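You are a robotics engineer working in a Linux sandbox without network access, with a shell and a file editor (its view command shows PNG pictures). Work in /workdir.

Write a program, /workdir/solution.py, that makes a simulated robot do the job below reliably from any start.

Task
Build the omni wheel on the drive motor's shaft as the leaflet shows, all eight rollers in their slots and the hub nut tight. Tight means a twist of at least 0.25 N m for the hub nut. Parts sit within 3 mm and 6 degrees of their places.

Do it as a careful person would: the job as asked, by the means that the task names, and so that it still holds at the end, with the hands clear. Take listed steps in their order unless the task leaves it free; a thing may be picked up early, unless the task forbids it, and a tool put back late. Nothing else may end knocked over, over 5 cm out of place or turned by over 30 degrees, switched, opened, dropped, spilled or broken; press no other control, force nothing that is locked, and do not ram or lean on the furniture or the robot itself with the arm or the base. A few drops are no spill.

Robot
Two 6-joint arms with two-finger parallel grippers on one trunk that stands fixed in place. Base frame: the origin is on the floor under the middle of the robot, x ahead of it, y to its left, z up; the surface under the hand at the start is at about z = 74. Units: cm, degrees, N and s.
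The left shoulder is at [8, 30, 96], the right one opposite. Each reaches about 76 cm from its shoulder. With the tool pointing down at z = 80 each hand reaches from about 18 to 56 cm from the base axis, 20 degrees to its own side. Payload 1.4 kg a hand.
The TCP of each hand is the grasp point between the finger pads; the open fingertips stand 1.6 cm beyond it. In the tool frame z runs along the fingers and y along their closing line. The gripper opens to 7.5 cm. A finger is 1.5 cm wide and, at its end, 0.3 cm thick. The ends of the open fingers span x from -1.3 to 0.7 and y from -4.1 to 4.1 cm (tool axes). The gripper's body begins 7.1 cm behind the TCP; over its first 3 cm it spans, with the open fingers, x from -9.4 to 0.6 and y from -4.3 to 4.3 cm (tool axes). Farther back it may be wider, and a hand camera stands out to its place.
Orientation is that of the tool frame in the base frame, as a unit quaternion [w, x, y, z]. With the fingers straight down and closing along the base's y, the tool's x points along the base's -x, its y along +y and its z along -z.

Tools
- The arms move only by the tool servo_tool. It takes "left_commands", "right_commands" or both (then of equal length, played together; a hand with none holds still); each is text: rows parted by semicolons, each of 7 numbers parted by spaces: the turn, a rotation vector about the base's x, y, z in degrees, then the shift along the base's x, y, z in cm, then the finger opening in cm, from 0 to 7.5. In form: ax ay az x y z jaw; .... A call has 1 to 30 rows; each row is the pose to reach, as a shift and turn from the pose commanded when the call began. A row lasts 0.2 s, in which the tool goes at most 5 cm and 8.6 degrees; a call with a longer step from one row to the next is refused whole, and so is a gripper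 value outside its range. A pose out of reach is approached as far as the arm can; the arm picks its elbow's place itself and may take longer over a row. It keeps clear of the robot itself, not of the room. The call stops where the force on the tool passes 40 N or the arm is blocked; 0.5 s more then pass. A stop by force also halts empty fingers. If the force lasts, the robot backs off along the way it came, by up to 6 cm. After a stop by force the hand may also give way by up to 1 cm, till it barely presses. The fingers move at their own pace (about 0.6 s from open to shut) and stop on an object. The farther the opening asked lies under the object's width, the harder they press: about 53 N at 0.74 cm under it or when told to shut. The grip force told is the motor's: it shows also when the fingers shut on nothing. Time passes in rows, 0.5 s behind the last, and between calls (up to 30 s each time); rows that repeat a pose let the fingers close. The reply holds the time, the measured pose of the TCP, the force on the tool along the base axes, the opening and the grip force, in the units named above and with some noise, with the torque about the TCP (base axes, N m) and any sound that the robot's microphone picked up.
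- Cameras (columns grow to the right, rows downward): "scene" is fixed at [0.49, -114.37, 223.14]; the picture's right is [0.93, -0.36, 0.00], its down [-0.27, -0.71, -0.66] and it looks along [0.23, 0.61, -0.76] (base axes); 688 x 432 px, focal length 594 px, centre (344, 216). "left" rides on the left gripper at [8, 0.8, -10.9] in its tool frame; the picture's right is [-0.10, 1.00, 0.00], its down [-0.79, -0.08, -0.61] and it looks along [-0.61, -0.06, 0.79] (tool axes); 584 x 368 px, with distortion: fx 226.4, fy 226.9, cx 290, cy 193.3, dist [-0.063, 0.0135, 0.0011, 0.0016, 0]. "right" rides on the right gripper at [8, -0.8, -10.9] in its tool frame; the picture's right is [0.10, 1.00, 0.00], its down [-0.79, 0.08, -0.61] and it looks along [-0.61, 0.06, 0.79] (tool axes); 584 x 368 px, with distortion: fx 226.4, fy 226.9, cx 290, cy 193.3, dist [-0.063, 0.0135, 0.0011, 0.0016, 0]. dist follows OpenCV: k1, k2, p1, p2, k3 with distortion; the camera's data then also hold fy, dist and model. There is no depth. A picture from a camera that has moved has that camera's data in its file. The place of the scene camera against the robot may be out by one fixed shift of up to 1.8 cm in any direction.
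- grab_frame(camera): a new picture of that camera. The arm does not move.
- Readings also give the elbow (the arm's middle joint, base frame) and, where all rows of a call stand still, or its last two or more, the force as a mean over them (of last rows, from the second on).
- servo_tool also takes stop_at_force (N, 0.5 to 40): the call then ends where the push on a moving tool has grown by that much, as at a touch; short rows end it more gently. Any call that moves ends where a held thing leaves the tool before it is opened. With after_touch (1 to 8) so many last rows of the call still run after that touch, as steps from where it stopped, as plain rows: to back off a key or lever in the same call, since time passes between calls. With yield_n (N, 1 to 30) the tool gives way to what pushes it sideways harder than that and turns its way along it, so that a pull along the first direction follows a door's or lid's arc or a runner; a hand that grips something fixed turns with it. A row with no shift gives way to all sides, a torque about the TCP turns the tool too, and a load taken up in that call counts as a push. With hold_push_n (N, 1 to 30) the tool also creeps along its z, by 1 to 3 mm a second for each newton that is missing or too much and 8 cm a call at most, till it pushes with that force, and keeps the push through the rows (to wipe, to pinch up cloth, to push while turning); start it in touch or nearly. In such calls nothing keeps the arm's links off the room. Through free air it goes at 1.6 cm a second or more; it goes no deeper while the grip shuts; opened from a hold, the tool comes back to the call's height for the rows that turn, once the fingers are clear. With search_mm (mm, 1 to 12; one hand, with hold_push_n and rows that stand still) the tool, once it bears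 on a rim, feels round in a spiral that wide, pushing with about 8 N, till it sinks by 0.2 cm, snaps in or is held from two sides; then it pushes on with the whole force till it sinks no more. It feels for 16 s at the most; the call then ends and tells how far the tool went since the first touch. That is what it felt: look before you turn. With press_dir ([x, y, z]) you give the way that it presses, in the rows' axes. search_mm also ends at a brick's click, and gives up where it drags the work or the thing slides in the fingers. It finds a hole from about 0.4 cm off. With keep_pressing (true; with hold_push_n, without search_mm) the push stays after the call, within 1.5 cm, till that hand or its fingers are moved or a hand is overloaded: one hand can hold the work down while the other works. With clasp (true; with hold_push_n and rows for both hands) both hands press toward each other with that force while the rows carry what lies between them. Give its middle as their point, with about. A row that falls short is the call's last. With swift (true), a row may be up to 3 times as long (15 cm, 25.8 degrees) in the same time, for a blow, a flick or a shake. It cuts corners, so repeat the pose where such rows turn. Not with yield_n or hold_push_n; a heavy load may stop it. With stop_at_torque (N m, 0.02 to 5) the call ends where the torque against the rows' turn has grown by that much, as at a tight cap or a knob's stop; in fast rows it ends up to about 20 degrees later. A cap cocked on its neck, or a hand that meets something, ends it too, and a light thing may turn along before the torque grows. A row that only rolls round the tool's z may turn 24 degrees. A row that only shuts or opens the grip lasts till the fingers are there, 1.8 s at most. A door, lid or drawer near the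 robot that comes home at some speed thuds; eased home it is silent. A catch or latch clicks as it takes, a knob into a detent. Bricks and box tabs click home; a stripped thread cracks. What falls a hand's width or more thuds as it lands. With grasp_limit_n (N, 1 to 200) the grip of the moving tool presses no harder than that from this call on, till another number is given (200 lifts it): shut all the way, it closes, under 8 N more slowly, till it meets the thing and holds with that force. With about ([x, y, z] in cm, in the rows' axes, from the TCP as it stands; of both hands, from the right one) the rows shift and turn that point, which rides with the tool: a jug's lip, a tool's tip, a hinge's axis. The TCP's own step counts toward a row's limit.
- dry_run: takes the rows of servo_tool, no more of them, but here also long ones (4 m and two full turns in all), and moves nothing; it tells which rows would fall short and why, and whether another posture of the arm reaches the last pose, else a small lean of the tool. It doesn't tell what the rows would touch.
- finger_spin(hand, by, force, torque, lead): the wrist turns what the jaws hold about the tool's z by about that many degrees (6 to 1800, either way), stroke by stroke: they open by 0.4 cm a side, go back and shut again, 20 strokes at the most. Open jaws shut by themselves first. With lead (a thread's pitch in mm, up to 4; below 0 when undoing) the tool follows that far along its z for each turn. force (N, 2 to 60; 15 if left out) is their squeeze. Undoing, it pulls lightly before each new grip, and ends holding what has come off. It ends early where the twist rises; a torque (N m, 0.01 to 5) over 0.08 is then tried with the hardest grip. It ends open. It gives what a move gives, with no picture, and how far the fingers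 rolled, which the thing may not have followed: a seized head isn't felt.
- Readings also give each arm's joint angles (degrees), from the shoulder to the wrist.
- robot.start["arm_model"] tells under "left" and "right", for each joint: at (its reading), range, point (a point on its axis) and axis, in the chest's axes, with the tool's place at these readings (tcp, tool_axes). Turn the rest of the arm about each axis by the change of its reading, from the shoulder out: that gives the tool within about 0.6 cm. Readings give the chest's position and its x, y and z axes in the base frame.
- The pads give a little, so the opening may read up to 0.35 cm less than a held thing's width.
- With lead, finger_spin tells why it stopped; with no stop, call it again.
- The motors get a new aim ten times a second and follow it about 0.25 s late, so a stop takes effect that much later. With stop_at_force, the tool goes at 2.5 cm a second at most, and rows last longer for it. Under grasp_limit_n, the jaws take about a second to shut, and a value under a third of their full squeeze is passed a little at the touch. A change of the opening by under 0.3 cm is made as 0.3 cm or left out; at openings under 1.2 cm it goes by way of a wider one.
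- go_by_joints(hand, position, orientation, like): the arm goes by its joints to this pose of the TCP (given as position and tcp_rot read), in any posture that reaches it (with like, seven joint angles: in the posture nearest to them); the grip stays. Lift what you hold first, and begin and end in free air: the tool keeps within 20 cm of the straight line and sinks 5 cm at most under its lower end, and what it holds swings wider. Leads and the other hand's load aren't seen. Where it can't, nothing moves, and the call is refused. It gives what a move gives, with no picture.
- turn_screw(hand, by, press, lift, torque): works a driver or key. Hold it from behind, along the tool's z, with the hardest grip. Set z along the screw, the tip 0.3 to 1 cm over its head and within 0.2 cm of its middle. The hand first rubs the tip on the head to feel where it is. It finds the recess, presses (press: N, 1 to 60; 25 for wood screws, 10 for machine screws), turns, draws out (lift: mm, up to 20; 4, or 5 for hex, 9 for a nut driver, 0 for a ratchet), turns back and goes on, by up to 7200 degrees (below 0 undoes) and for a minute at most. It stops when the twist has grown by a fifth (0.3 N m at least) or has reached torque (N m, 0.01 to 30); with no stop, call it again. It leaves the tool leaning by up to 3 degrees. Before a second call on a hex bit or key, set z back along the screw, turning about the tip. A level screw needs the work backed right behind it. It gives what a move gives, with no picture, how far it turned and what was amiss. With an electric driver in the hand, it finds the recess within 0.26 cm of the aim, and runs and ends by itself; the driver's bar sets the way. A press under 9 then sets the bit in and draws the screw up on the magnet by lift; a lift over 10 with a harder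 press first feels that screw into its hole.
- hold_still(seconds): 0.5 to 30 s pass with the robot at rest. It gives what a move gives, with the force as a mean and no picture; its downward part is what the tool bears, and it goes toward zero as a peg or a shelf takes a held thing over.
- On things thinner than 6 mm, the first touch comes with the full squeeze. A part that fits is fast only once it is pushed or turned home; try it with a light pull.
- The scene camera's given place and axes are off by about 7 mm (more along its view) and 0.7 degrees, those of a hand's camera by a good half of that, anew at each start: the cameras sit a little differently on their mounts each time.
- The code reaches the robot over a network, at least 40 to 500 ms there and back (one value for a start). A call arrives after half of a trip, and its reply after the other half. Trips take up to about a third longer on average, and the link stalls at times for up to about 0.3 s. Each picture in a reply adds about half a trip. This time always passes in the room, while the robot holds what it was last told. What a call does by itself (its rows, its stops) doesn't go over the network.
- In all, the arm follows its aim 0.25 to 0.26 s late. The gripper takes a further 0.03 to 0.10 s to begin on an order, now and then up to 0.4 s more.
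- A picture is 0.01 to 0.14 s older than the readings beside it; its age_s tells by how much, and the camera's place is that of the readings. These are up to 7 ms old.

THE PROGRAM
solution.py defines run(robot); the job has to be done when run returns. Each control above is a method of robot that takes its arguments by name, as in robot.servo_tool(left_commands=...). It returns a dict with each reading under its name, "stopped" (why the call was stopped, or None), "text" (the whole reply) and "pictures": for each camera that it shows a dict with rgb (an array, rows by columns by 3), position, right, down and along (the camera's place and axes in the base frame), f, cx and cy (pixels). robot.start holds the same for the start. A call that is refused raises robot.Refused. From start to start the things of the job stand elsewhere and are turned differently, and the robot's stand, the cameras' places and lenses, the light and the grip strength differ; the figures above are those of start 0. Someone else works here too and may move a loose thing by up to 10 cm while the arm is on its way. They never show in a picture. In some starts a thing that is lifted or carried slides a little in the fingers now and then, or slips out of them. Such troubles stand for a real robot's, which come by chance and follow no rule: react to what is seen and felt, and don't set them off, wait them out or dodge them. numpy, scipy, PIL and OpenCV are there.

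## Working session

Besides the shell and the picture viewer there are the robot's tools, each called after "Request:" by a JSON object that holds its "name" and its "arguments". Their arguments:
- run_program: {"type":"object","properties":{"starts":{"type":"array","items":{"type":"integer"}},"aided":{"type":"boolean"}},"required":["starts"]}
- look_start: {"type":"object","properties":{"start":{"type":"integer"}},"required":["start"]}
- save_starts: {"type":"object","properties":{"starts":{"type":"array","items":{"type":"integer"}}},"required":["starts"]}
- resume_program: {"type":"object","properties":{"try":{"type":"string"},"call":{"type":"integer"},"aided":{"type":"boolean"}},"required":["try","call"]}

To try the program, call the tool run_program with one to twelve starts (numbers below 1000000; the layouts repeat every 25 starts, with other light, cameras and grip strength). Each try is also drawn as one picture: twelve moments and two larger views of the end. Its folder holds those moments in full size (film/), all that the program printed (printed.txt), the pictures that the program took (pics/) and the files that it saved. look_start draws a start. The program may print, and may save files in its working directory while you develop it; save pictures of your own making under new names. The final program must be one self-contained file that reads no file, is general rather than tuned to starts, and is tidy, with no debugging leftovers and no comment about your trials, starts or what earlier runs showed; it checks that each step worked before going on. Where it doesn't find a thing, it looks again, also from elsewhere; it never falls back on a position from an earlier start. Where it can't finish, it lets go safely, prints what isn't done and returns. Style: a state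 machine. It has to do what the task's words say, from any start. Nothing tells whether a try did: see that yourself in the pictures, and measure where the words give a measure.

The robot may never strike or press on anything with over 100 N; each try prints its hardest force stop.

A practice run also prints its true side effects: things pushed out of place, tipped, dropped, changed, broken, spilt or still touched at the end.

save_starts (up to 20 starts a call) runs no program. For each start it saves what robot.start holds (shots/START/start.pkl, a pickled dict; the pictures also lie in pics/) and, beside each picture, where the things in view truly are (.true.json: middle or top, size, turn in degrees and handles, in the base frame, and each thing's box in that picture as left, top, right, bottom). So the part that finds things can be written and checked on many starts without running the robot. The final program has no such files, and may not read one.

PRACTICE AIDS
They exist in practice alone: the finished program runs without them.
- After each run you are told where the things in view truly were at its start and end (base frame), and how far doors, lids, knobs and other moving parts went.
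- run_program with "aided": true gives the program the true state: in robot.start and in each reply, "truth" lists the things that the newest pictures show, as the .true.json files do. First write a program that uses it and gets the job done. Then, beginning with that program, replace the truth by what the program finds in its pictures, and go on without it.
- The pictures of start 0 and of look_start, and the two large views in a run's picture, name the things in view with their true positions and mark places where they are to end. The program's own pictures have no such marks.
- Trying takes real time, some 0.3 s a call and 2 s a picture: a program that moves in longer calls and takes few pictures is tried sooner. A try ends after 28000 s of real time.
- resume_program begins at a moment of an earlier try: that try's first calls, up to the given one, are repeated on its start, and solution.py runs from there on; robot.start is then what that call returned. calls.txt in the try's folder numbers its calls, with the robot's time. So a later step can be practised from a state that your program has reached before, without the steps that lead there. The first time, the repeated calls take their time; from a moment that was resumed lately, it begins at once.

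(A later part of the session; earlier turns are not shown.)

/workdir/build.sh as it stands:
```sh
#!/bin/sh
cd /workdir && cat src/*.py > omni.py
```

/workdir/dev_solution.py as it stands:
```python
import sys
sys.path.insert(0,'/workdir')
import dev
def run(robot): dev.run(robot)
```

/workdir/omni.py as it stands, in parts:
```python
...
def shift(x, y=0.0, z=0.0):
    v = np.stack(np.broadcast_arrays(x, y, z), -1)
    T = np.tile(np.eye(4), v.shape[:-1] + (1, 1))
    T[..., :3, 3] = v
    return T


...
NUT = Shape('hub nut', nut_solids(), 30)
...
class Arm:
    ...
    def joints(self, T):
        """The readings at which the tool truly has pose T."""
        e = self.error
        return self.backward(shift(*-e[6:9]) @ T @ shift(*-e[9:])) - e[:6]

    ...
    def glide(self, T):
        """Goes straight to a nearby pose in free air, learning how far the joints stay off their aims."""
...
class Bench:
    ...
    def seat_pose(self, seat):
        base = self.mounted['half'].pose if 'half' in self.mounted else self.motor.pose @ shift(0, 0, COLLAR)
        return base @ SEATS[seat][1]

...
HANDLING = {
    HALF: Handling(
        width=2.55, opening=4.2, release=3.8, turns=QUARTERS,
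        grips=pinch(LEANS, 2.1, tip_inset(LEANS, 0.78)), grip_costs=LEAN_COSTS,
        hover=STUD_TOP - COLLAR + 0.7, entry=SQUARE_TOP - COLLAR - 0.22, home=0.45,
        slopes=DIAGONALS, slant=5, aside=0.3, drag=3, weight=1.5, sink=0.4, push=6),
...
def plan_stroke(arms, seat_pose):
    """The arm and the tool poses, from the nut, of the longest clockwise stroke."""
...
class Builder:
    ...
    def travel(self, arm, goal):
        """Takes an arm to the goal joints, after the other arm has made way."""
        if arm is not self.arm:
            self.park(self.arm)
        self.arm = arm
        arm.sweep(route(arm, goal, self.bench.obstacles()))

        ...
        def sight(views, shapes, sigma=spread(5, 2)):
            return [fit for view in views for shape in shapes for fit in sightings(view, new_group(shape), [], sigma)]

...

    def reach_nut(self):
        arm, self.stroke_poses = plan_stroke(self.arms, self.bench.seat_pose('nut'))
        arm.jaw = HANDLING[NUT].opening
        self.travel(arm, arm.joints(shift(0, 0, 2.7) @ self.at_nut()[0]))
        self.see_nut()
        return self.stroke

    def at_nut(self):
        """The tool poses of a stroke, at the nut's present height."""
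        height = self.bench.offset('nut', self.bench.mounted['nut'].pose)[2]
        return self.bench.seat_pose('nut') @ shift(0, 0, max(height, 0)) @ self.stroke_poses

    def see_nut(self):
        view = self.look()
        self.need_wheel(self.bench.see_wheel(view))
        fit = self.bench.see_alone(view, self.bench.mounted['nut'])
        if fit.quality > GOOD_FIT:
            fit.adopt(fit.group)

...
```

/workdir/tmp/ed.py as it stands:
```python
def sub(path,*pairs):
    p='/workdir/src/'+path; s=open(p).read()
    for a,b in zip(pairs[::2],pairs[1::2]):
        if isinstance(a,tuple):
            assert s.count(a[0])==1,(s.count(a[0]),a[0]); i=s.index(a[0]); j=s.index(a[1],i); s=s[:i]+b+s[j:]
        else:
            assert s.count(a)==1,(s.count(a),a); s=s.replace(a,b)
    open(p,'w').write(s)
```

View /workdir/tmp/m.png

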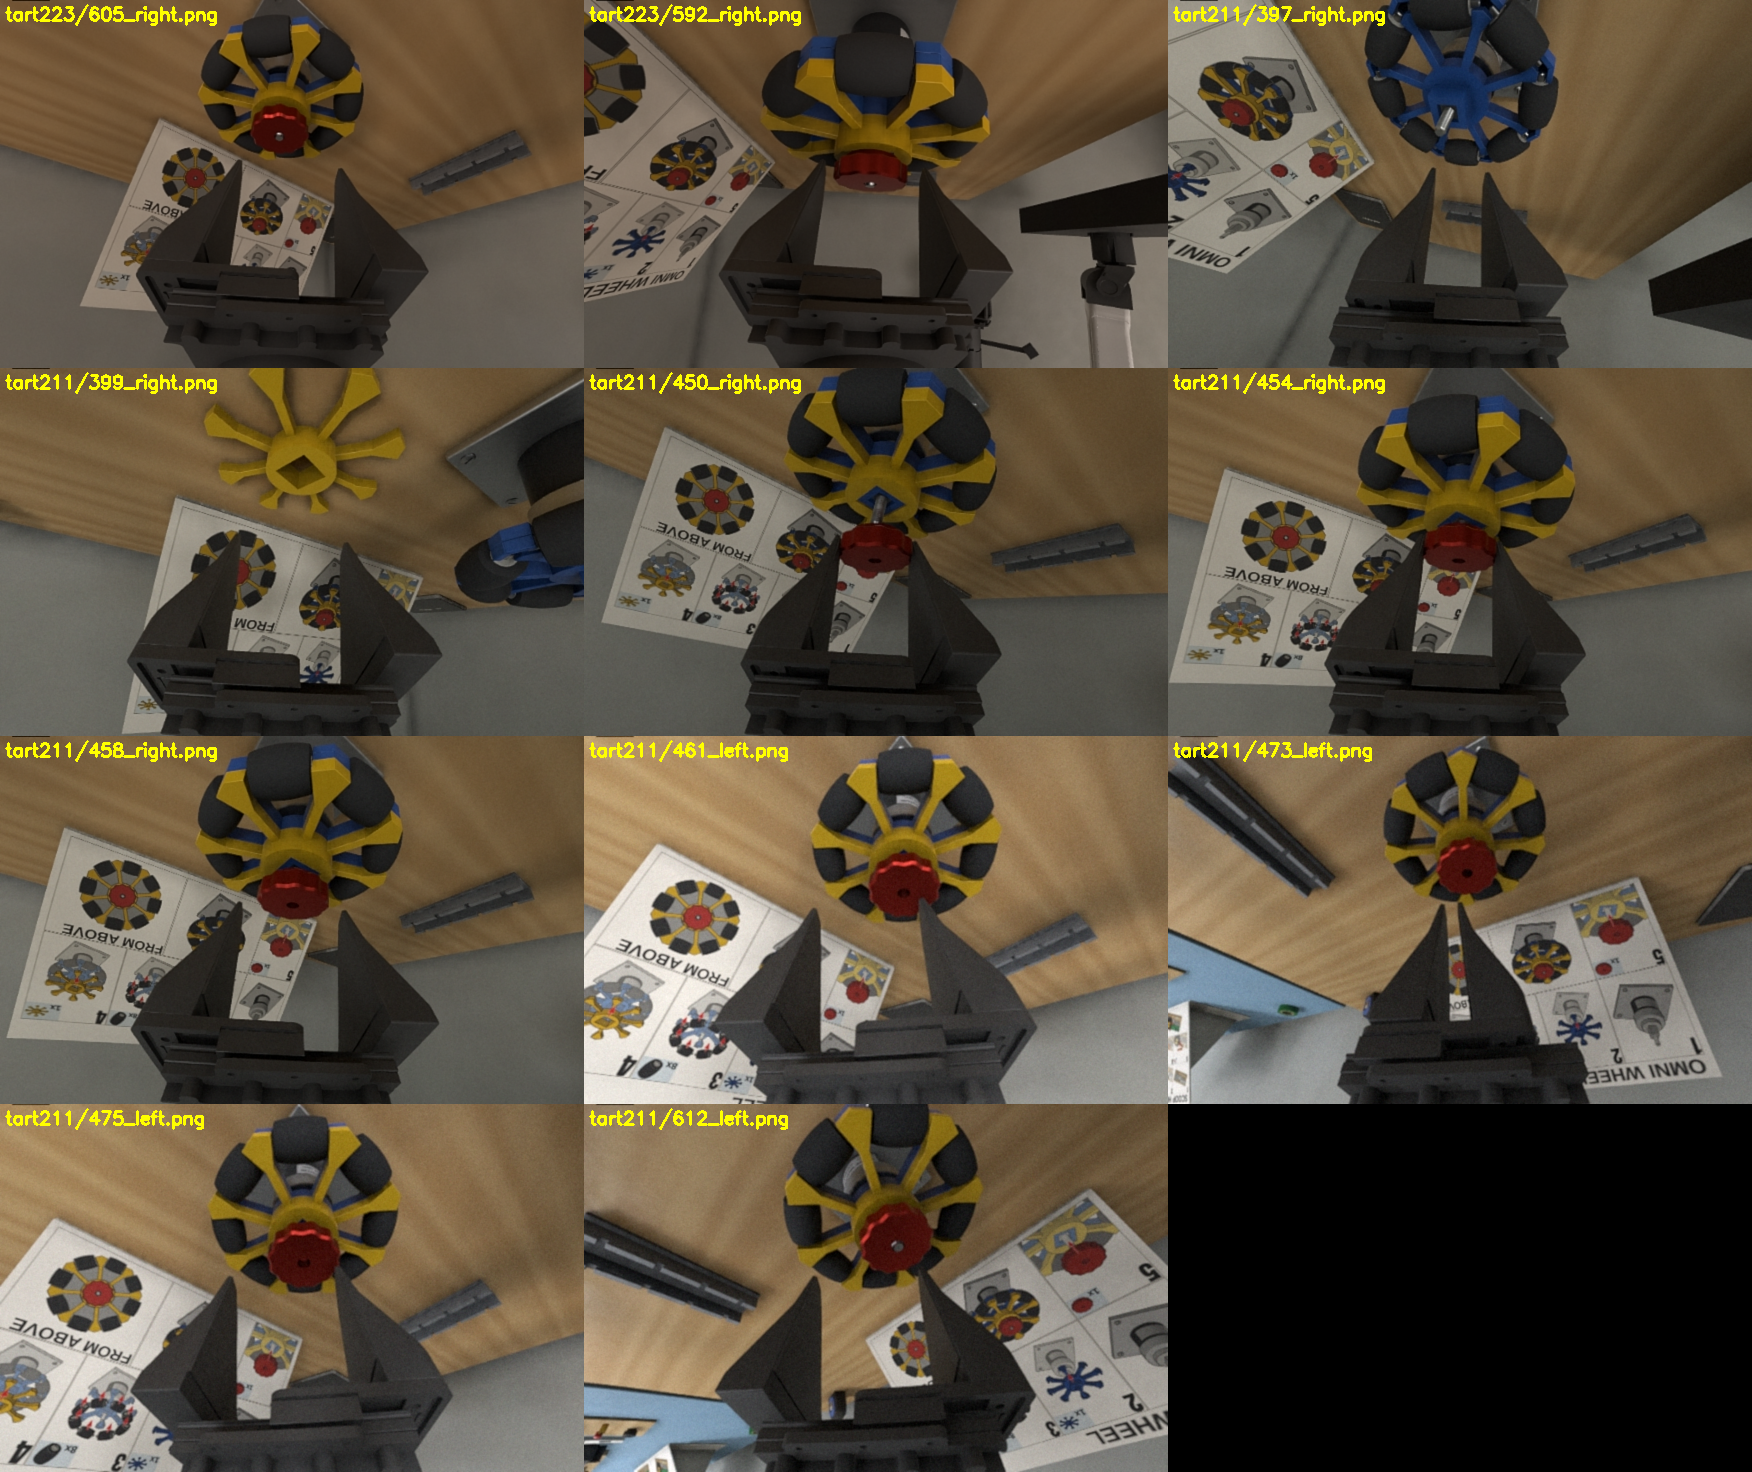

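```bash
cd /workdir; grep -H "SETBACK" runs/0{43,45,48,55,62}_*/dev.txt | sed 's/SETBACK [0-9]*//' | awk -F'\\*\\*' '{print $2}' | sort | uniq -c | sort -rn; grep -H "cannot reach\|missed the nut" runs/0{43,45,48,55,62}_*/dev.txt; cp dev_solution.py solution.py
```

```text
      8   the slotted half does not go into its seat
      8   the roller is not where it was
      8   the right arm cannot reach there
      6   the cover is not where it was
      4   there is no place to put the roller
      4   the roller is not to be seen
      4   the left arm cannot reach there
      4   the fingers missed the hub nut
      3   the fingers missed the roller
      3   the cradle is not where it was
      2   the slotted half slipped out of the fingers
      2   the roller slipped out of the fingers
      2   the roller cannot be seated as it is held
      2   the hub nut is not where it was
      2   the cradle has moved
      2   no hand can get at the roller
      1   the roller is not in its cradle
      1   the hub nut has moved
      1   the fingers missed the slotted half
      1   the cover slipped out of the fingers
      1   no hand can get at the cover
runs/043_start111/dev.txt:** SETBACK 263 the right arm cannot reach there
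runs/043_start111/dev.txt:** SETBACK 314 the left arm cannot reach there
runs/043_start111/dev.txt:** SETBACK 355 the right arm cannot reach there
runs/045_start114/dev.txt:** SETBACK 283 the left arm cannot reach there
runs/045_start114/dev.txt:** SETBACK 360 the right arm cannot reach there
runs/045_start114/dev.txt:** SETBACK 559 the right arm cannot reach there
runs/045_start121/dev.txt:** SETBACK 284 the right arm cannot reach there
runs/048_start136/dev.txt:** SETBACK 311 the right arm cannot reach there
runs/055_start140/dev.txt:** SETBACK 54 the left arm cannot reach there
runs/055_start147/dev.txt:** SETBACK 267 the left arm cannot reach there
runs/062_start161/dev.txt:** SETBACK 230 the right arm cannot reach there
runs/062_start161/dev.txt:** SETBACK 382 the right arm cannot reach there
```

Request:
{"name": "run_program", "arguments": {"starts": [211]}}

```text
start 211: the program ran to its end; ended at 1310 s after 536 calls; force stops 0; side effects: none; picture: runs/068_start211/film.png
truly, at the start (base frame, cm): slotted wheel half middle [34.9, 17.9, 75.4], turned 31.0 degrees; wheel cover middle [60.8, -8.0, 74.9], turned -19.0 degrees; roller middle [42.9, 37.7, 76.1], turned -85.0 degrees; roller middle [47.4, 38.1, 76.1], turned -85.0 degrees; roller middle [52.0, 38.5, 76.1], turned -85.0 degrees; roller middle [56.6, 38.9, 76.1], turned -85.0 degrees; roller middle [34.5, -18.7, 76.1], turned -93.0 degrees; roller middle [39.1, -18.9, 76.1], turned -93.0 degrees; roller middle [43.7, -19.1, 76.1], turned -93.0 degrees; roller middle [48.3, -19.4, 76.1], turned -93.0 degrees; hub nut middle [44.7, -31.4, 74.9], turned 84.0 degrees; roller cradle middle [49.8, 38.3, 75.1], turned -85.0 degrees; roller cradle middle [41.5, -19.0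, 75.1], turned -93.0 degrees
truly, at the end (base frame, cm): slotted wheel half middle [49.5, 5.0, 83.2], turned 0.0 degrees; wheel cover middle [49.5, 4.9, 83.9], turned 1.0 degrees; roller middle [49.5, -1.0, 82.6], turned -179.0 degrees; roller middle [43.5, 5.0, 82.6], turned 91.0 degrees; roller middle [45.2, 9.2, 82.6], turned -134.0 degrees; roller middle [49.4, 11.0, 82.6], turned -180.0 degrees; roller middle [55.5, 5.0, 82.6], turned -90.0 degrees; roller middle [45.3, 0.7, 82.6], turned 135.0 degrees; roller middle [53.8, 0.8, 82.6], turned -134.0 degrees; roller middle [53.7, 9.3, 82.6], turned -45.0 degrees; hub nut middle [49.5, 5.0, 85.7], turned 81.0 degrees; roller cradle middle [40.9, -19.1, 75.1], turned -92.0 degrees; roller cradle middle [49.9, 38.3, 75.1], turned -85.0 degrees
@160 Setback: the right arm cannot reach there
@336 Setback: the right arm cannot reach there
The wheel is built and its nut is tight.
half:1/1/1 roller:9/9/8 cover:1/1/1 nut:1/1/1 real 485 s
```

```bash
cd /workdir; cp omni.py solution.py; grep -B14 -A26 "SETBACK" runs/068_start211/dev.txt | cut -c1-150; awk '/^REACH_NUT/{p=1} p' runs/068_start211/dev.txt | head -40 | cut -c1-150
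```

```text
   trim 153 f[-1.1, -0.3, 0.6] w3.65 tw0.00
   shut 154 f[0.5, -0.1, 0.6] w2.44 tw-0.03
   glide 155 f[-0.7, 0.4, 0.1] w2.44 tw0.00
   fit 156 roller q0.98 n30 e22 b-0.20 [-1.22 -0.04 0.19 0.01 -0.06 -0.02] 
CARRY @156 t=357
   sweep 157 off[-0.13 0.30 3.72] rot[0.25 -0.20 0.27] f[-3.4, -2.3, -0.4] w2.44 tw0.04
   fit 158 roller q0.97 n30 e23 b-0.18 [-0.11 0.36 -0.04 -0.05 -0.05 -0.04] 
   fit 158 slotted half q0.98 n283 e211 b-0.00 [-0.21 0.27 -0.04 0.04 -0.03 -0.08] 
   => seen off[-0.23 0.27 3.74] rot[0.36 -0.11 0.26] f[-3.4, -2.3, -0.4] w2.44 tw0.04
SEAT @158 t=363
   glide 159 off[-0.27 0.25 1.93] rot[0.38 6.61 -0.23] f[1.6, 0.4, 0.3] w2.44 tw0.03
   fit 160 roller q0.77 n26 e18 b-0.16 [0.00 -0.06 -0.28 0.05 0.00 -0.04] 
   fit 160 slotted half q0.97 n248 e190 b0.00 [0.43 -0.56 0.02 0.57 0.37 0.36] 
   => seen off[-0.76 -0.10 1.57] rot[-0.01 7.10 -0.58] f[1.6, 0.4, 0.3] w2.44 tw0.03
** SETBACK 160 the right arm cannot reach there
RECOVER @160 t=366
   relax 161 off[-0.79 -0.10 1.41] rot[-0.13 7.44 -0.58] f[1.6, 1.9, 0.4] w2.44 tw0.01
   glide 162 off[-2.84 -1.27 3.03] rot[-0.69 8.35 -0.66] f[0.1, 0.5, -1.1] w2.44 tw-0.01
PUT_DOWN @164 t=373
   fit 165 roller q0.81 n27 e18 b-0.11 [-0.01 -0.10 0.12 0.01 0.00 -0.01] 
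   sweep 166 f[0.0, -0.2, 0.6] w2.44 tw0.01
   bear 167 f[-3.2, -1.4, 11.9] w2.44 tw-0.03
   relax 168 f[-1.7, 0.0, 2.2] w2.44 tw0.03
   let_go 169 f[0.4, -0.1, 0.4] w3.62 tw0.00
   glide 170 f[0.5, 0.0, -1.6] w3.65 tw-0.01
   fit 171 roller q0.99 n47 e33 b0.22 [-0.25 0.14 0.14 0.73 -0.10 0.20] 
CHOOSE @171 t=388
 job right roller [39.55 -18.43 75.99] -> roller 6 cost 0.1 lean 15 roll 0
FETCH @171 t=388
   sweep 172 f[-0.4, -0.8, 0.5] w3.65 tw-0.02
   fit 173 cradle q0.96 n180 e213 b0.17 [0.01 0.06 0.28 0.09 0.34 0.01] 
   fit 173 roller q0.70 n24 e11 b0.06 [0.63 -0.01 0.89 0.02 -0.00 0.04] x2
   glide 174 f[0.2, -1.0, 0.3] w3.65 tw-0.01
   fit 175 cradle q0.98 n197 e230 b0.10 [0.01 0.15 -0.37 -0.07 -0.23 -0.05] 
   fit 175 roller q0.91 n26 e16 b0.13 [-0.91 0.01 0.47 0.01 -0.00 0.05] 
   trim 175 f[0.2, -1.0, 0.3] w3.65 tw-0.01
   glide 176 f[-1.1, -0.4, 1.6] w3.65 tw0.00
   trim 178 f[-0.8, 0.1, 1.1] w3.65 tw0.01
   shut 179 f[0.3, 0.5, 0.9] w2.41 tw0.00
   glide 180 f[0.0, 0.0, 0.0] w2.41 tw0.00
   fit 181 roller q0.98 n29 e22 b-0.11 [-1.28 -0.03 0.36 0.01 -0.02 0.08] 
--
   fit 333 roller q0.85 n30 e15 b-0.05 [-0.75 -0.79 -1.24 0.01 0.04 -0.07] 
   seated roller 2 True [0.02 -0.04 -0.07]
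   fit 333 roller q0.80 n40 e19 b0.02 [-0.07 2.02 0.09 -0.06 0.02 -0.00] x2
   seated roller 3 True [0.06 -0.02 -0.00]
   fit 333 roller q0.86 n37 e17 b0.03 [-2.30 2.18 -0.08 0.05 0.04 -0.03] 
   seated roller 4 True [-0.07 0.01 -0.03]
   fit 333 roller q0.85 n40 e20 b0.04 [1.66 0.06 0.95 0.01 0.02 -0.09] 
   seated roller 5 True [-0.02 0.01 -0.09]
CHOOSE @333 t=743
 job right cover [61.25 -6.61 74.00] -> cover cost 0.7 lean 30 roll 0
FETCH @333 t=743
   sweep 334 f[1.3, 0.9, 1.5] w3.13 tw0.00
   sweep 335 f[0.0, 0.2, 1.4] w6.61 tw0.02
   fit 336 cover q0.93 n308 e251 b0.04 [0.21 1.18 -0.07 0.64 -0.24 -0.32] 
** SETBACK 336 the right arm cannot reach there
RECOVER @336 t=755
   relax 337 f[0.6, 0.0, 0.2] w6.61 tw-0.03
   glide 338 f[-0.1, 0.4, -0.6] w6.61 tw-0.04
CHOOSE @340 t=763
 job right cover [61.88 -6.85 73.68] -> cover cost 3.2 lean 35 roll 0
FETCH @340 t=763
   sweep 341 f[-0.1, -0.7, 0.4] w6.61 tw-0.01
   fit 342 cover q0.90 n304 e240 b0.11 [0.08 -0.00 0.31 -0.53 0.22 -0.06] 
   glide 343 f[-0.8, -0.6, 0.5] w6.61 tw0.00
   fit 344 cover q0.94 n303 e255 b0.24 [0.03 0.11 0.08 -0.03 -0.04 -0.04] 
   trim 344 f[-0.8, -0.6, 0.5] w6.61 tw0.00
   glide 345 f[0.5, -0.3, 0.8] w6.61 tw-0.01
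   trim 347 f[0.5, 0.2, 1.5] w6.61 tw0.04
   shut 348 f[-0.1, -0.1, 1.9] w5.10 tw0.00
   glide 349 f[0.7, 0.3, -2.3] w5.10 tw-0.02
   fit 350 cover q0.91 n263 e172 b0.34 [-0.30 0.13 -0.07 -0.08 -0.06 -0.03] 
CARRY @350 t=778
   sweep 351 off[-0.25 -0.06 5.58] rot[-0.42 0.74 -0.21] f[1.8, 1.1, 1.1] w5.10 tw-0.04
   fit 352 cover q0.89 n259 e144 b0.51 [-0.09 0.35 0.19 -0.10 -0.06 -0.04] 
   fit 352 slotted half q0.89 n335 e203 b-0.06 [1.10 0.58 0.14 0.00 -0.31 -0.10] 
   => seen off[-0.41 0.32 5.63] rot[-1.61 0.53 -0.19] f[1.8, 1.1, 1.1] w5.10 tw-0.04
SEAT @352 t=783
   glide 353 off[-0.41 -0.24 2.13] rot[3.63 -3.48 0.17] f[2.3, 2.4, 0.1] w5.10 tw0.00
   fit 354 cover q0.95 n255 e196 b0.63 [0.02 0.05 -0.07 -0.00 -0.01 0.00] 
   fit 354 slotted half q0.84 n198 e99 b0.10 [0.10 -0.21 0.39 -0.17 0.33 -0.00] 
   => seen off[-0.25 -0.58 2.15] rot[3.55 -3.24 -0.30] f[2.3, 2.4, 0.1] w5.10 tw0.00
REACH_NUT @398 t=871
   sweep 399 f[0.8, -0.2, 0.6] w6.35 tw-0.02
   sweep 400 f[-2.6, 1.4, -1.4] w6.44 tw-0.05
   fit 401 slotted half q0.88 n451 e261 b0.11 [-0.20 -0.35 -0.35 -0.28 0.22 -0.41] 
   fit 401 hub nut q0.86 n54 e32 b0.09 [-0.71 0.43 0.40 -0.01 -0.03 0.04] 
STROKE @401 t=883
   glide 402 f[3.0, -2.5, 0.5] w6.44 tw0.00
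   trim 405 f[-0.7, -0.2, -1.1] w6.44 tw-0.01
   shut 406 f[3.5, -2.1, 0.1] w4.73 tw0.00
   relax 408 f[-0.2, 0.0, -0.2] w4.73 tw0.01
   let_go 409 f[1.3, -0.3, 0.3] w6.44 tw-0.01
   sweep 411 f[-3.0, 2.6, -1.3] w6.44 tw-0.03
   fit 412 slotted half q0.88 n496 e287 b0.14 [-0.46 -0.71 -0.04 0.09 -0.01 0.11] 
   fit 412 hub nut q0.94 n59 e40 b-0.11 [0.00 0.09 -0.62 -0.04 -0.03 0.01] 
STROKE @412 t=916
   trim 413 f[-2.2, 1.7, 0.2] w6.44 tw0.02
   shut 414 f[-2.3, 1.7, -0.4] w4.64 tw0.02
   relax 416 f[0.9, -0.8, -0.5] w4.64 tw0.01
   let_go 417 f[1.4, -0.1, -0.4] w6.44 tw0.00
   sweep 419 f[-2.1, 2.1, -1.2] w6.44 tw-0.04
   fit 420 slotted half q0.88 n510 e306 b0.15 [0.12 -0.06 -0.13 -0.03 -0.02 -0.01] 
   fit 420 hub nut q0.91 n64 e42 b-0.18 [-0.25 0.14 -2.34 -0.03 -0.04 0.04] 
STROKE @420 t=945
   trim 422 f[-0.9, 1.0, 0.0] w6.44 tw-0.01
   shut 423 f[0.2, 0.8, 1.7] w4.73 tw-0.03
   relax 425 f[-0.4, 0.2, -1.2] w4.70 tw0.02
   let_go 426 f[1.1, -0.1, 1.1] w6.41 tw0.00
   sweep 428 f[-2.8, 1.9, -0.5] w6.41 tw-0.04
   fit 429 slotted half q0.88 n501 e293 b0.15 [-0.09 0.08 0.04 0.02 0.05 -0.02] 
   fit 429 hub nut q0.93 n59 e37 b-0.21 [0.02 0.23 2.55 -0.03 -0.01 0.01] 
STROKE @429 t=974
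   trim 430 f[-2.4, 1.0, -0.4] w6.41 tw-0.03
   shut 431 f[-0.8, 0.1, 0.7] w4.76 tw0.01
   relax 433 f[1.2, -0.6, -0.3] w4.76 tw0.02
   let_go 434 f[1.6, -1.0, 0.8] w6.38 tw0.01
   sweep 436 f[-2.4, 2.5, -0.5] w6.38 tw-0.01
   fit 437 slotted half q0.89 n511 e306 b0.13 [0.05 -0.03 0.08 -0.01 -0.02 0.01] 
   fit 437 hub nut q0.95 n62 e42 b-0.17 [-0.25 -0.00 -0.36 -0.01 0.00 0.00] 
STROKE @437 t=1001
   trim 439 f[-2.3, 1.6, -0.4] w6.38 tw-0.03
```

```bash
cd /workdir; cat > tmp/e1.py <<'EOF'
from ed import sub
sub('g_task.py',
'''    def reach_nut(self):
        arm, self.stroke_poses = plan_stroke(self.arms, self.bench.seat_pose('nut'))
        arm.jaw = HANDLING[NUT].opening
        self.travel(arm, arm.joints(shift(0, 0, 2.7) @ self.at_nut()[0]))
        self.see_nut()
        return self.stroke
''',
'''    def reach_nut(self):
        """Centres the open fingers over the nut by sight."""
        arm, self.stroke_poses = plan_stroke(self.arms, self.bench.seat_pose('nut'))
        arm.jaw = HANDLING[NUT].opening
        self.travel(arm, arm.joints(shift(0, 0, 3.0) @ self.at_nut()[0]))
        self.see_nut()
        arm.glide(shift(0, 0, 2.2) @ self.at_nut()[0])
        self.see_nut()
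        return self.stroke
''')
EOF
cd tmp && python e1.py && cd .. && ./build.sh && cp omni.py solution.py && python -c "import solution"
```

```text
(no output)
```

Request:
{"name": "run_program", "arguments": {"starts": [236,226,228,229,230,231,235,237,240,241,243,244]}}

```text
start 236: the program ran to its end; ended at 1330 s after 607 calls; force stops 0; side effects: none; picture: runs/069_start236/film.png
truly, at the start (base frame, cm): slotted wheel half middle [34.9, 17.9, 75.4], turned 31.0 degrees; wheel cover middle [60.8, -8.0, 74.9], turned -19.0 degrees; roller middle [42.9, 37.7, 76.1], turned -85.0 degrees; roller middle [47.4, 38.1, 76.1], turned -85.0 degrees; roller middle [52.0, 38.5, 76.1], turned -85.0 degrees; roller middle [56.6, 38.9, 76.1], turned -85.0 degrees; roller middle [34.5, -18.7, 76.1], turned -93.0 degrees; roller middle [39.1, -18.9, 76.1], turned -93.0 degrees; roller middle [43.7, -19.1, 76.1], turned -93.0 degrees; roller middle [48.3, -19.4, 76.1], turned -93.0 degrees; hub nut middle [44.7, -31.4, 74.9], turned 84.0 degrees; roller cradle middle [41.5, -19.0, 75.1], turned -93.0 degrees; roller cradle middle [49.8, 38.3, 75.1], turned -85.0 degrees
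truly, at the end (base frame, cm): slotted wheel half middle [49.5, 5.0, 83.2], turned -89.0 degrees; wheel cover middle [49.5, 5.0, 83.9], turned 1.0 degrees; roller middle [55.5, 5.1, 82.6], turned 91.0 degrees; roller middle [49.6, -1.0, 82.6], turned -179.0 degrees; roller middle [45.2, 9.2, 82.6], turned -134.0 degrees; roller middle [49.4, 11.0, 82.6], turned -179.0 degrees; roller middle [53.8, 0.8, 82.6], turned -134.0 degrees; roller middle [53.7, 9.3, 82.6], turned -44.0 degrees; roller middle [45.4, 0.6, 82.6], turned 136.0 degrees; roller middle [43.5, 4.9, 82.6], turned -89.0 degrees; hub nut middle [49.5, 5.0, 85.7], turned 67.0 degrees; roller cradle middle [41.2, -19.0, 75.1], turned -93.0 degrees; roller cradle middle [49.5, 38.3, 75.1], turned -85.0 degrees
Setback: the slotted half is not where it was
Setback: the right arm cannot reach there
Setback: the right arm cannot reach there
Setback: the cover is not where it was
The wheel is built and its nut is tight.

start 226: the program ran to its end; ended at 1124 s after 468 calls; force stops 0; side effects: none; picture: runs/069_start226/film.png
truly, at the start (base frame, cm): slotted wheel half middle [39.3, 33.7, 75.4], turned -34.0 degrees; wheel cover middle [48.4, -1.4, 74.9], turned 17.0 degrees; roller middle [37.0, 51.1, 76.1], turned -86.0 degrees; roller middle [41.6, 51.4, 76.1], turned -86.0 degrees; roller middle [46.2, 51.7, 76.1], turned -86.0 degrees; roller middle [50.8, 52.0, 76.1], turned -86.0 degrees; roller middle [46.0, -22.1, 76.1], turned -78.0 degrees; roller middle [50.5, -21.2, 76.1], turned -78.0 degrees; roller middle [55.0, -20.3, 76.1], turned -78.0 degrees; roller middle [59.5, -19.3, 76.1], turned -78.0 degrees; hub nut middle [51.2, -34.4, 74.9], turned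 37.0 degrees; link middle [34.0, -71.0, 75.9], turned -90.0 degrees; roller cradle middle [52.8, -20.7, 75.1], turned -78.0 degrees; parts board middle [39.7, -71.0, 74.8], turned -90.0 degrees
truly, at the end (base frame, cm): slotted wheel half middle [44.5, 15.0, 83.2], turned -89.0 degrees; wheel cover middle [44.5, 15.0, 83.9], turned 1.0 degrees; roller middle [40.2, 19.1, 82.6], turned -134.0 degrees; roller middle [44.4, 21.0, 82.6], turned -179.0 degrees; roller middle [48.7, 19.2, 82.6], turned 136.0 degrees; roller middle [50.5, 15.0, 82.6], turned 91.0 degrees; roller middle [48.8, 10.8, 82.6], turned -134.0 degrees; roller middle [38.5, 14.9, 82.6], turned -89.0 degrees; roller middle [44.5, 9.0, 82.6], turned -179.0 degrees; roller middle [40.3, 10.7, 82.6], turned 136.0 degrees; hub nut middle [44.5, 15.0, 85.7], turned 22.0 degrees; roller cradle middle [52.8, -20.7, 75.1], turned -78.0 degrees; roller cradle middle [43.9, 51.6, 75.1], turned -86.0 degrees
The wheel is built and its nut is tight.

start 228: the program ran to its end; ended at 1182 s after 485 calls; force stops 0; side effects: none; picture: runs/069_start228/film.png
truly, at the start (base frame, cm): slotted wheel half middle [59.5, 25.5, 75.4], turned -84.0 degrees; wheel cover middle [55.4, -4.0, 74.9], turned -160.0 degrees; roller middle [48.5, 45.0, 76.1], turned -89.0 degrees; roller middle [53.1, 45.0, 76.1], turned -89.0 degrees; roller middle [57.7, 45.1, 76.1], turned -89.0 degrees; roller middle [62.3, 45.2, 76.1], turned -89.0 degrees; roller middle [39.1, -20.3, 76.1], turned -89.0 degrees; roller middle [43.7, -20.2, 76.1], turned -89.0 degrees; roller middle [48.3, -20.1, 76.1], turned -89.0 degrees; roller middle [52.9, -20.0, 76.1], turned -89.0 degrees; hub nut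 middle [35.7, 0.3, 74.9], turned -150.0 degrees; roller cradle middle [46.0, -20.1, 75.1], turned -89.0 degrees; roller cradle middle [55.5, 45.1, 75.1], turned -89.0 degrees
truly, at the end (base frame, cm): slotted wheel half middle [49.5, 10.0, 83.2], turned -90.0 degrees; wheel cover middle [49.5, 10.0, 83.9], turned 180.0 degrees; roller middle [45.3, 14.3, 82.6], turned -135.0 degrees; roller middle [49.6, 16.0, 82.6], turned 179.0 degrees; roller middle [53.8, 14.2, 82.6], turned 135.0 degrees; roller middle [55.5, 10.0, 82.6], turned 90.0 degrees; roller middle [53.8, 5.8, 82.6], turned -135.0 degrees; roller middle [45.3, 5.8, 82.6], turned 135.0 degrees; roller middle [49.5, 4.0, 82.6], turned -180.0 degrees; roller middle [43.5, 10.0, 82.6], turned -90.0 degrees; hub nut middle [49.5, 10.0, 85.7], turned 169.0 degrees; roller cradle middle [45.8, -20.1, 75.1], turned -89.0 degrees; roller cradle middle [55.4, 45.1, 75.1], turned -89.0 degrees
The wheel is built and its nut is tight.

start 229: the program ran to its end; ended at 1049 s after 486 calls; force stops 0; side effects: none; picture: runs/069_start229/film.png
truly, at the start (base frame, cm): slotted wheel half middle [53.6, 33.1, 75.4], turned -145.0 degrees; wheel cover middle [50.2, -5.8, 74.9], turned 146.0 degrees; roller middle [34.7, 54.6, 76.1], turned -118.0 degrees; roller middle [38.8, 52.5, 76.1], turned -118.0 degrees; roller middle [42.9, 50.3, 76.1], turned -118.0 degrees; roller middle [46.9, 48.1, 76.1], turned -118.0 degrees; roller middle [48.4, -25.0, 76.1], turned -95.0 degrees; roller middle [53.0, -25.5, 76.1], turned -95.0 degrees; roller middle [57.6, -25.9, 76.1], turned -95.0 degrees; roller middle [62.1, -26.4, 76.1], turned -95.0 degrees; hub nut middle [34.0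, 15.2, 74.9], turned 19.0 degrees; roller cradle middle [55.3, -25.7, 75.1], turned -95.0 degrees; roller cradle middle [40.9, 51.4, 75.1], turned -118.0 degrees; parts board middle [44.7, -71.0, 74.8], turned -90.0 degrees
truly, at the end (base frame, cm): slotted wheel half middle [49.5, 15.0, 83.2], turned -180.0 degrees; wheel cover middle [49.5, 15.0, 83.9], turned 90.0 degrees; roller middle [55.5, 15.0, 82.6], turned 90.0 degrees; roller middle [45.3, 19.2, 82.6], turned -135.0 degrees; roller middle [49.5, 21.0, 82.6], turned 180.0 degrees; roller middle [53.7, 19.3, 82.6], turned 135.0 degrees; roller middle [53.7, 10.7, 82.6], turned -135.0 degrees; roller middle [43.5, 14.9, 82.6], turned -90.0 degrees; roller middle [49.5, 9.0, 82.6], turned -180.0 degrees; roller middle [45.3, 10.7, 82.6], turned -45.0 degrees; hub nut middle [49.5, 15.0, 85.7], turned -10.0 degrees; roller cradle middle [40.7, 51.4, 75.1], turned -118.0 degrees; roller cradle middle [55.3, -25.7, 75.1], turned -95.0 degrees
Setback: the hub nut is not where it was
The wheel is built and its nut is tight.

start 230: the program ran to its end; ended at 1078 s after 500 calls; force stops 0; side effects: none; picture: runs/069_start230/film.png
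truly, at the start (base frame, cm): slotted wheel half middle [52.2, 32.2, 75.4], turned 62.0 degrees; wheel cover middle [47.7, -2.1, 74.9], turned 111.0 degrees; roller middle [43.4, 47.1, 76.1], turned -67.0 degrees; roller middle [47.7, 48.9, 76.1], turned -67.0 degrees; roller middle [51.9, 50.7, 76.1], turned -67.0 degrees; roller middle [56.1, 52.5, 76.1], turned -67.0 degrees; roller middle [32.6, -24.8, 76.1], turned -89.0 degrees; roller middle [37.2, -24.7, 76.1], turned -89.0 degrees; roller middle [41.8, -24.6, 76.1], turned -89.0 degrees; roller middle [46.4, -24.5, 76.1], turned -89.0 degrees; hub nut middle [61.7, 4.7, 74.9], turned -139.0 degrees; roller cradle middle [39.6, -24.6, 75.1], turned -89.0 degrees; roller cradle middle [49.8, 49.8, 75.1], turned -67.0 degrees; parts board middle [44.7, -71.0, 74.8], turned -90.0 degrees
truly, at the end (base frame, cm): slotted wheel half middle [49.5, 15.0, 83.2], turned 0.0 degrees; wheel cover middle [49.5, 14.9, 83.9], turned 180.0 degrees; roller middle [55.5, 15.0, 82.6], turned 90.0 degrees; roller middle [45.3, 19.2, 82.6], turned -135.0 degrees; roller middle [49.5, 20.9, 82.6], turned 180.0 degrees; roller middle [53.8, 19.2, 82.6], turned 135.0 degrees; roller middle [53.8, 10.7, 82.6], turned 45.0 degrees; roller middle [45.4, 10.7, 82.6], turned -45.0 degrees; roller middle [49.5, 9.0, 82.6], turned -180.0 degrees; roller middle [43.6, 14.9, 82.6], turned -90.0 degrees; hub nut middle [49.5, 15.0, 85.7], turned -160.0 degrees; roller cradle middle [39.4, -24.8, 75.1], turned -88.0 degrees; roller cradle middle [49.8, 49.7, 75.1], turned -67.0 degrees
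The wheel is built and its nut is tight.

start 231: the program ran to its end; ended at 1122 s after 513 calls; force stops 0; side effects: none; picture: runs/069_start231/film.png
truly, at the start (base frame, cm): slotted wheel half middle [30.8, 22.7, 75.4], turned -97.0 degrees; wheel cover middle [34.2, 4.1, 74.9], turned -54.0 degrees; roller middle [34.2, 48.7, 76.1], turned -103.0 degrees; roller middle [38.7, 47.7, 76.1], turned -103.0 degrees; roller middle [43.2, 46.7, 76.1], turned -103.0 degrees; roller middle [47.6, 45.7, 76.1], turned -103.0 degrees; roller middle [42.9, -27.2, 76.1], turned -77.0 degrees; roller middle [47.4, -26.2, 76.1], turned -77.0 degrees; roller middle [51.9, -25.2, 76.1], turned -77.0 degrees; roller middle [56.4, -24.2, 76.1], turned -77.0 degrees; hub nut middle [49.6, -7.4, 74.9], turned -131.0 degrees; roller cradle middle [49.7, -25.7, 75.1], turned -77.0 degrees; roller cradle middle [41.0, 47.2, 75.1], turned -103.0 degrees; parts board middle [39.7, -71.0, 74.8], turned -90.0 degrees; tape measure middle [83.0, -32.0, 77.3], turned -65.0 degrees
truly, at the end (base frame, cm): slotted wheel half middle [44.5, 15.0, 83.2], turned 179.0 degrees; wheel cover middle [44.5, 15.0, 83.9], turned -91.0 degrees; roller middle [44.7, 21.0, 82.6], turned 180.0 degrees; roller middle [40.4, 19.3, 82.6], turned -135.0 degrees; roller middle [48.8, 19.1, 82.6], turned 134.0 degrees; roller middle [50.5, 14.9, 82.6], turned 89.0 degrees; roller middle [48.7, 10.7, 82.6], turned 44.0 degrees; roller middle [44.4, 9.0, 82.6], turned 180.0 degrees; roller middle [38.5, 15.1, 82.6], turned -90.0 degrees; roller middle [40.2, 10.8, 82.6], turned 134.0 degrees; hub nut middle [44.5, 15.0, 85.7], turned -100.0 degrees; roller cradle middle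 [49.6, -25.7, 75.1], turned -77.0 degrees; roller cradle middle [40.9, 47.2, 75.1], turned -102.0 degrees
Setback: the right arm cannot reach there
The wheel is built and its nut is tight.

start 235: the program ran to its end; ended at 1219 s after 502 calls; force stops 0; side effects: none; picture: runs/069_start235/film.png
truly, at the start (base frame, cm): slotted wheel half middle [56.3, 30.0, 75.4], turned 54.0 degrees; wheel cover middle [32.1, 2.5, 74.9], turned -69.0 degrees; roller middle [42.3, 48.0, 76.1], turned -99.0 degrees; roller middle [46.8, 47.3, 76.1], turned -99.0 degrees; roller middle [51.3, 46.6, 76.1], turned -99.0 degrees; roller middle [55.9, 45.9, 76.1], turned -99.0 degrees; roller middle [34.9, -28.8, 76.1], turned -60.0 degrees; roller middle [38.9, -26.5, 76.1], turned -60.0 degrees; roller middle [42.9, -24.2, 76.1], turned -60.0 degrees; roller middle [46.9, -22.0, 76.1], turned -60.0 degrees; hub nut middle [63.7, -9.7, 74.9], turned -166.0 degrees; roller cradle middle [41.0, -25.3, 75.1], turned -60.0 degrees; roller cradle middle [49.1, 46.9, 75.1], turned -99.0 degrees
truly, at the end (base frame, cm): slotted wheel half middle [49.5, 10.0, 83.2], turned 0.0 degrees; wheel cover middle [49.5, 10.0, 83.9], turned -89.0 degrees; roller middle [55.5, 10.0, 82.6], turned 91.0 degrees; roller middle [45.3, 14.2, 82.6], turned -134.0 degrees; roller middle [49.5, 16.0, 82.6], turned -180.0 degrees; roller middle [53.7, 14.2, 82.6], turned 136.0 degrees; roller middle [49.6, 4.0, 82.6], turned 0.0 degrees; roller middle [53.8, 5.8, 82.6], turned 46.0 degrees; roller middle [43.5, 10.0, 82.6], turned 90.0 degrees; roller middle [45.3, 5.7, 82.6], turned 135.0 degrees; hub nut middle [49.5, 10.0, 85.7], turned -159.0 degrees; roller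 cradle middle [41.0, -25.3, 75.1], turned -60.0 degrees; roller cradle middle [49.2, 47.0, 75.1], turned -99.0 degrees
The wheel is built and its nut is tight.

start 237: the program ran to its end; ended at 1204 s after 469 calls; force stops 0; side effects: none; picture: runs/069_start237/film.png
truly, at the start (base frame, cm): slotted wheel half middle [55.3, 28.1, 75.4], turned 105.0 degrees; wheel cover middle [40.7, -8.8, 74.9], turned 53.0 degrees; roller middle [37.9, 43.3, 76.1], turned -72.0 degrees; roller middle [42.3, 44.7, 76.1], turned -72.0 degrees; roller middle [46.6, 46.1, 76.1], turned -72.0 degrees; roller middle [51.0, 47.6, 76.1], turned -72.0 degrees; roller middle [44.7, -33.6, 76.1], turned -64.0 degrees; roller middle [48.8, -31.6, 76.1], turned -64.0 degrees; roller middle [53.0, -29.6, 76.1], turned -64.0 degrees; roller middle [57.1, -27.6, 76.1], turned -64.0 degrees; hub nut middle [62.0, -4.8, 74.9], turned -95.0 degrees; roller cradle middle [51.0, -30.6, 75.1], turned -64.0 degrees; roller cradle middle [44.5, 45.4, 75.1], turned -72.0 degrees; link middle [39.0, -76.0, 75.9], turned -90.0 degrees
truly, at the end (base frame, cm): slotted wheel half middle [49.5, 10.0, 83.2], turned 90.0 degrees; wheel cover middle [49.5, 10.0, 83.9], turned -180.0 degrees; roller middle [55.5, 9.9, 82.6], turned 90.0 degrees; roller middle [45.3, 14.2, 82.6], turned -135.0 degrees; roller middle [49.5, 15.9, 82.6], turned -180.0 degrees; roller middle [53.8, 14.2, 82.6], turned 136.0 degrees; roller middle [53.7, 5.7, 82.6], turned 45.0 degrees; roller middle [49.5, 4.0, 82.6], turned 0.0 degrees; roller middle [43.5, 10.0, 82.6], turned 90.0 degrees; roller middle [45.3, 5.7, 82.6], turned 135.0 degrees; hub nut middle [49.5, 10.0, 85.7],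 turned -99.0 degrees; roller cradle middle [50.9, -30.6, 75.1], turned -64.0 degrees; roller cradle middle [44.7, 45.5, 75.1], turned -72.0 degrees
Setback: the slotted half is not where it was
The wheel is built and its nut is tight.

start 240: the program ran to its end; ended at 1210 s after 579 calls; force stops 0; side effects: none; picture: runs/069_start240/film.png
truly, at the start (base frame, cm): slotted wheel half middle [53.2, 21.6, 75.4], turned -14.0 degrees; wheel cover middle [37.2, -5.3, 74.9], turned 101.0 degrees; roller middle [43.0, 39.1, 76.1], turned -65.0 degrees; roller middle [47.1, 41.1, 76.1], turned -65.0 degrees; roller middle [51.3, 43.0, 76.1], turned -65.0 degrees; roller middle [55.5, 44.9, 76.1], turned -65.0 degrees; roller middle [49.0, -36.5, 76.1], turned -61.0 degrees; roller middle [53.0, -34.2, 76.1], turned -61.0 degrees; roller middle [57.0, -32.0, 76.1], turned -61.0 degrees; roller middle [61.0, -29.7, 76.1], turned -61.0 degrees; hub nut middle [38.8, -39.2, 74.9], turned 4.0 degrees; roller cradle middle [49.3, 42.0, 75.1], turned -65.0 degrees; roller cradle middle [55.0, -33.1, 75.1], turned -61.0 degrees
truly, at the end (base frame, cm): slotted wheel half middle [54.5, 5.0, 83.2], turned -90.0 degrees; wheel cover middle [54.4, 5.0, 83.9], turned -180.0 degrees; roller middle [50.2, 9.3, 82.6], turned 45.0 degrees; roller middle [54.5, 11.0, 82.6], turned -180.0 degrees; roller middle [60.5, 5.0, 82.6], turned 90.0 degrees; roller middle [58.7, 9.3, 82.6], turned -45.0 degrees; roller middle [54.5, -1.0, 82.6], turned 0.0 degrees; roller middle [58.8, 0.8, 82.6], turned 46.0 degrees; roller middle [50.3, 0.7, 82.6], turned -45.0 degrees; roller middle [48.5, 5.0, 82.6], turned 90.0 degrees; hub nut middle [54.5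, 5.0, 85.7], turned -9.0 degrees; roller cradle middle [49.4, 42.1, 75.1], turned -65.0 degrees; roller cradle middle [54.4, -33.4, 75.1], turned -61.0 degrees
Setback: the left arm cannot reach there
Setback: the slotted half has moved
Setback: the wheel is not to be seen
The wheel is built and its nut is tight.

start 241: the program ran to its end; ended at 1347 s after 551 calls; force stops 0; side effects: none; picture: runs/069_start241/film.png
truly, at the start (base frame, cm): slotted wheel half middle [55.7, -5.2, 75.4], turned -121.0 degrees; wheel cover middle [32.0, 3.7, 74.9], turned -141.0 degrees; roller middle [51.1, 37.4, 76.1], turned -96.0 degrees; roller middle [55.6, 36.9, 76.1], turned -96.0 degrees; roller middle [60.2, 36.4, 76.1], turned -96.0 degrees; roller middle [64.8, 35.8, 76.1], turned -96.0 degrees; roller middle [32.7, -27.7, 76.1], turned -61.0 degrees; roller middle [36.7, -25.4, 76.1], turned -61.0 degrees; roller middle [40.7, -23.2, 76.1], turned -61.0 degrees; roller middle [44.7, -21.0, 76.1], turned -61.0 degrees; hub nut middle [64.5, 19.2, 74.9], turned -103.0 degrees; roller cradle middle [38.7, -24.3, 75.1], turned -61.0 degrees; link middle [39.0, -71.0, 75.9], turned -90.0 degrees; parts board middle [44.7, -71.0, 74.8], turned -90.0 degrees
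truly, at the end (base frame, cm): slotted wheel half middle [49.5, 15.0, 83.2], turned -90.0 degrees; wheel cover middle [49.5, 15.0, 83.9], turned -180.0 degrees; roller middle [55.6, 14.9, 82.6], turned 90.0 degrees; roller middle [53.8, 10.7, 82.6], turned -135.0 degrees; roller middle [45.3, 19.2, 82.6], turned -135.0 degrees; roller middle [49.5, 20.9, 82.6], turned -180.0 degrees; roller middle [45.3, 10.8, 82.6], turned -45.0 degrees; roller middle [53.8, 19.2, 82.6], turned -45.0 degrees; roller middle [49.5, 9.0, 82.6], turned 0.0 degrees; roller middle [43.6, 14.9, 82.6], turned 90.0 degrees; hub nut middle [49.5, 15.0, 85.7], turned -69.0 degrees; roller cradle middle [38.7, -24.3, 75.1], turned -61.0 degrees; roller cradle middle [57.6, 36.6, 75.1], turned -96.0 degrees
Setback: the left arm cannot reach there
The wheel is built and its nut is tight.

start 243: the program ran to its end; ended at 1026 s after 500 calls; force stops 0; side effects: none; picture: runs/069_start243/film.png
truly, at the start (base frame, cm): slotted wheel half middle [62.1, 23.4, 75.4], turned -82.0 degrees; wheel cover middle [56.9, -13.0, 74.9], turned 174.0 degrees; roller middle [47.2, 39.6, 76.1], turned -99.0 degrees; roller middle [51.7, 39.0, 76.1], turned -99.0 degrees; roller middle [56.3, 38.3, 76.1], turned -99.0 degrees; roller middle [60.8, 37.6, 76.1], turned -99.0 degrees; roller middle [49.1, -28.8, 76.1], turned -125.0 degrees; roller middle [52.9, -31.4, 76.1], turned -125.0 degrees; roller middle [56.7, -34.1, 76.1], turned -125.0 degrees; roller middle [60.4, -36.7, 76.1], turned -125.0 degrees; hub nut middle [38.2, -13.5, 74.9], turned 74.0 degrees; roller cradle middle [54.8, -32.8, 75.1], turned -125.0 degrees; roller cradle middle [54.0, 38.6,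 75.1], turned -99.0 degrees
truly, at the end (base frame, cm): slotted wheel half middle [49.5, 5.0, 83.2], turned -90.0 degrees; wheel cover middle [49.4, 5.0, 83.9], turned 180.0 degrees; roller middle [55.5, 5.1, 82.6], turned 90.0 degrees; roller middle [45.3, 9.3, 82.6], turned -135.0 degrees; roller middle [49.4, 11.0, 82.6], turned -180.0 degrees; roller middle [53.7, 9.3, 82.6], turned 135.0 degrees; roller middle [49.5, -1.0, 82.6], turned -180.0 degrees; roller middle [45.2, 0.7, 82.6], turned 135.0 degrees; roller middle [43.5, 5.0, 82.6], turned -90.0 degrees; roller middle [53.7, 0.8, 82.6], turned -135.0 degrees; hub nut middle [49.5, 5.0, 85.7], turned 138.0 degrees; roller cradle middle [54.7, -32.8, 75.1], turned -125.0 degrees; roller cradle middle [53.5, 38.7, 75.1], turned -98.0 degrees
The wheel is built and its nut is tight.

start 244: the program ran to its end; ended at 1107 s after 490 calls; force stops 0; side effects: none; picture: runs/069_start244/film.png
truly, at the start (base frame, cm): slotted wheel half middle [47.8, 22.1, 75.4], turned 65.0 degrees; wheel cover middle [39.8, -10.0, 74.9], turned -24.0 degrees; roller middle [52.4, 40.6, 76.1], turned -98.0 degrees; roller middle [57.0, 40.0, 76.1], turned -98.0 degrees; roller middle [61.5, 39.4, 76.1], turned -98.0 degrees; roller middle [66.1, 38.7, 76.1], turned -98.0 degrees; roller middle [47.0, -27.2, 76.1], turned -119.0 degrees; roller middle [51.0, -29.4, 76.1], turned -119.0 degrees; roller middle [55.1, -31.6, 76.1], turned -119.0 degrees; roller middle [59.1, -33.8, 76.1], turned -119.0 degrees; hub nut middle [53.5, -15.9, 74.9], turned -69.0 degrees; roller cradle middle [53.1, -30.5, 75.1], turned -119.0 degrees
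truly, at the end (base frame, cm): slotted wheel half middle [49.5, 5.0, 83.2], turned 0.0 degrees; wheel cover middle [49.5, 5.0, 83.9], turned 0.0 degrees; roller middle [45.3, 9.3, 82.6], turned -135.0 degrees; roller middle [49.6, 11.0, 82.6], turned 180.0 degrees; roller middle [55.5, 4.9, 82.6], turned 90.0 degrees; roller middle [53.8, 9.2, 82.6], turned 135.0 degrees; roller middle [53.8, 0.7, 82.6], turned -136.0 degrees; roller middle [49.5, -1.0, 82.6], turned 180.0 degrees; roller middle [45.3, 0.7, 82.6], turned 134.0 degrees; roller middle [43.5, 5.0, 82.6], turned -90.0 degrees; hub nut middle [49.5, 5.0, 85.7], turned -71.0 degrees; roller cradle middle [53.1, -30.5, 75.1], turned -119.0 degrees; roller cradle middle [59.1, 39.7, 75.1], turned -98.0 degrees
The wheel is built and its nut is tight.
```

```bash
cd /workdir; tail -n 42 runs/069_start236/calls.txt | tr '\n' ';'; echo; ls runs/069_start236/pics/*.png | tail -3
```

```text
566 1229.2 s servo_tool;567 1231.6 s servo_tool;568 1239.3 s servo_tool;569 1240.6 s servo_tool;570 1242.1 s servo_tool;571 1248.8 s servo_tool;572 1254.7 s servo_tool;573 1254.8 s grab_frame;574 1256.4 s servo_tool;575 1259.1 s servo_tool;576 1265.6 s servo_tool;577 1267.1 s servo_tool;578 1268.6 s servo_tool;579 1275.3 s servo_tool;580 1281.1 s servo_tool;581 1281.3 s grab_frame;582 1282.9 s servo_tool;583 1284.1 s servo_tool;584 1286.6 s servo_tool;585 1290.5 s servo_tool;586 1291.6 s servo_tool;587 1293.0 s servo_tool;588 1297.3 s servo_tool;589 1297.5 s grab_frame;590 1299.7 s servo_tool;591 1301.0 s servo_tool;592 1302.2 s servo_tool;593 1303.6 s servo_tool;594 1304.9 s servo_tool;595 1306.8 s servo_tool;596 1308.1 s servo_tool;597 1309.4 s servo_tool;598 1310.7 s servo_tool;599 1312.0 s servo_tool;600 1313.2 s servo_tool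;601 1315.3 s servo_tool;602 1316.8 s servo_tool;603 1319.1 s servo_tool;604 1323.9 s servo_tool;605 1324.1 s grab_frame;606 1328.0 s servo_tool;607 1329.9 s servo_tool;
runs/069_start236/pics/637_left.png
runs/069_start236/pics/645_left.png
runs/069_start236/pics/661_left.png
```

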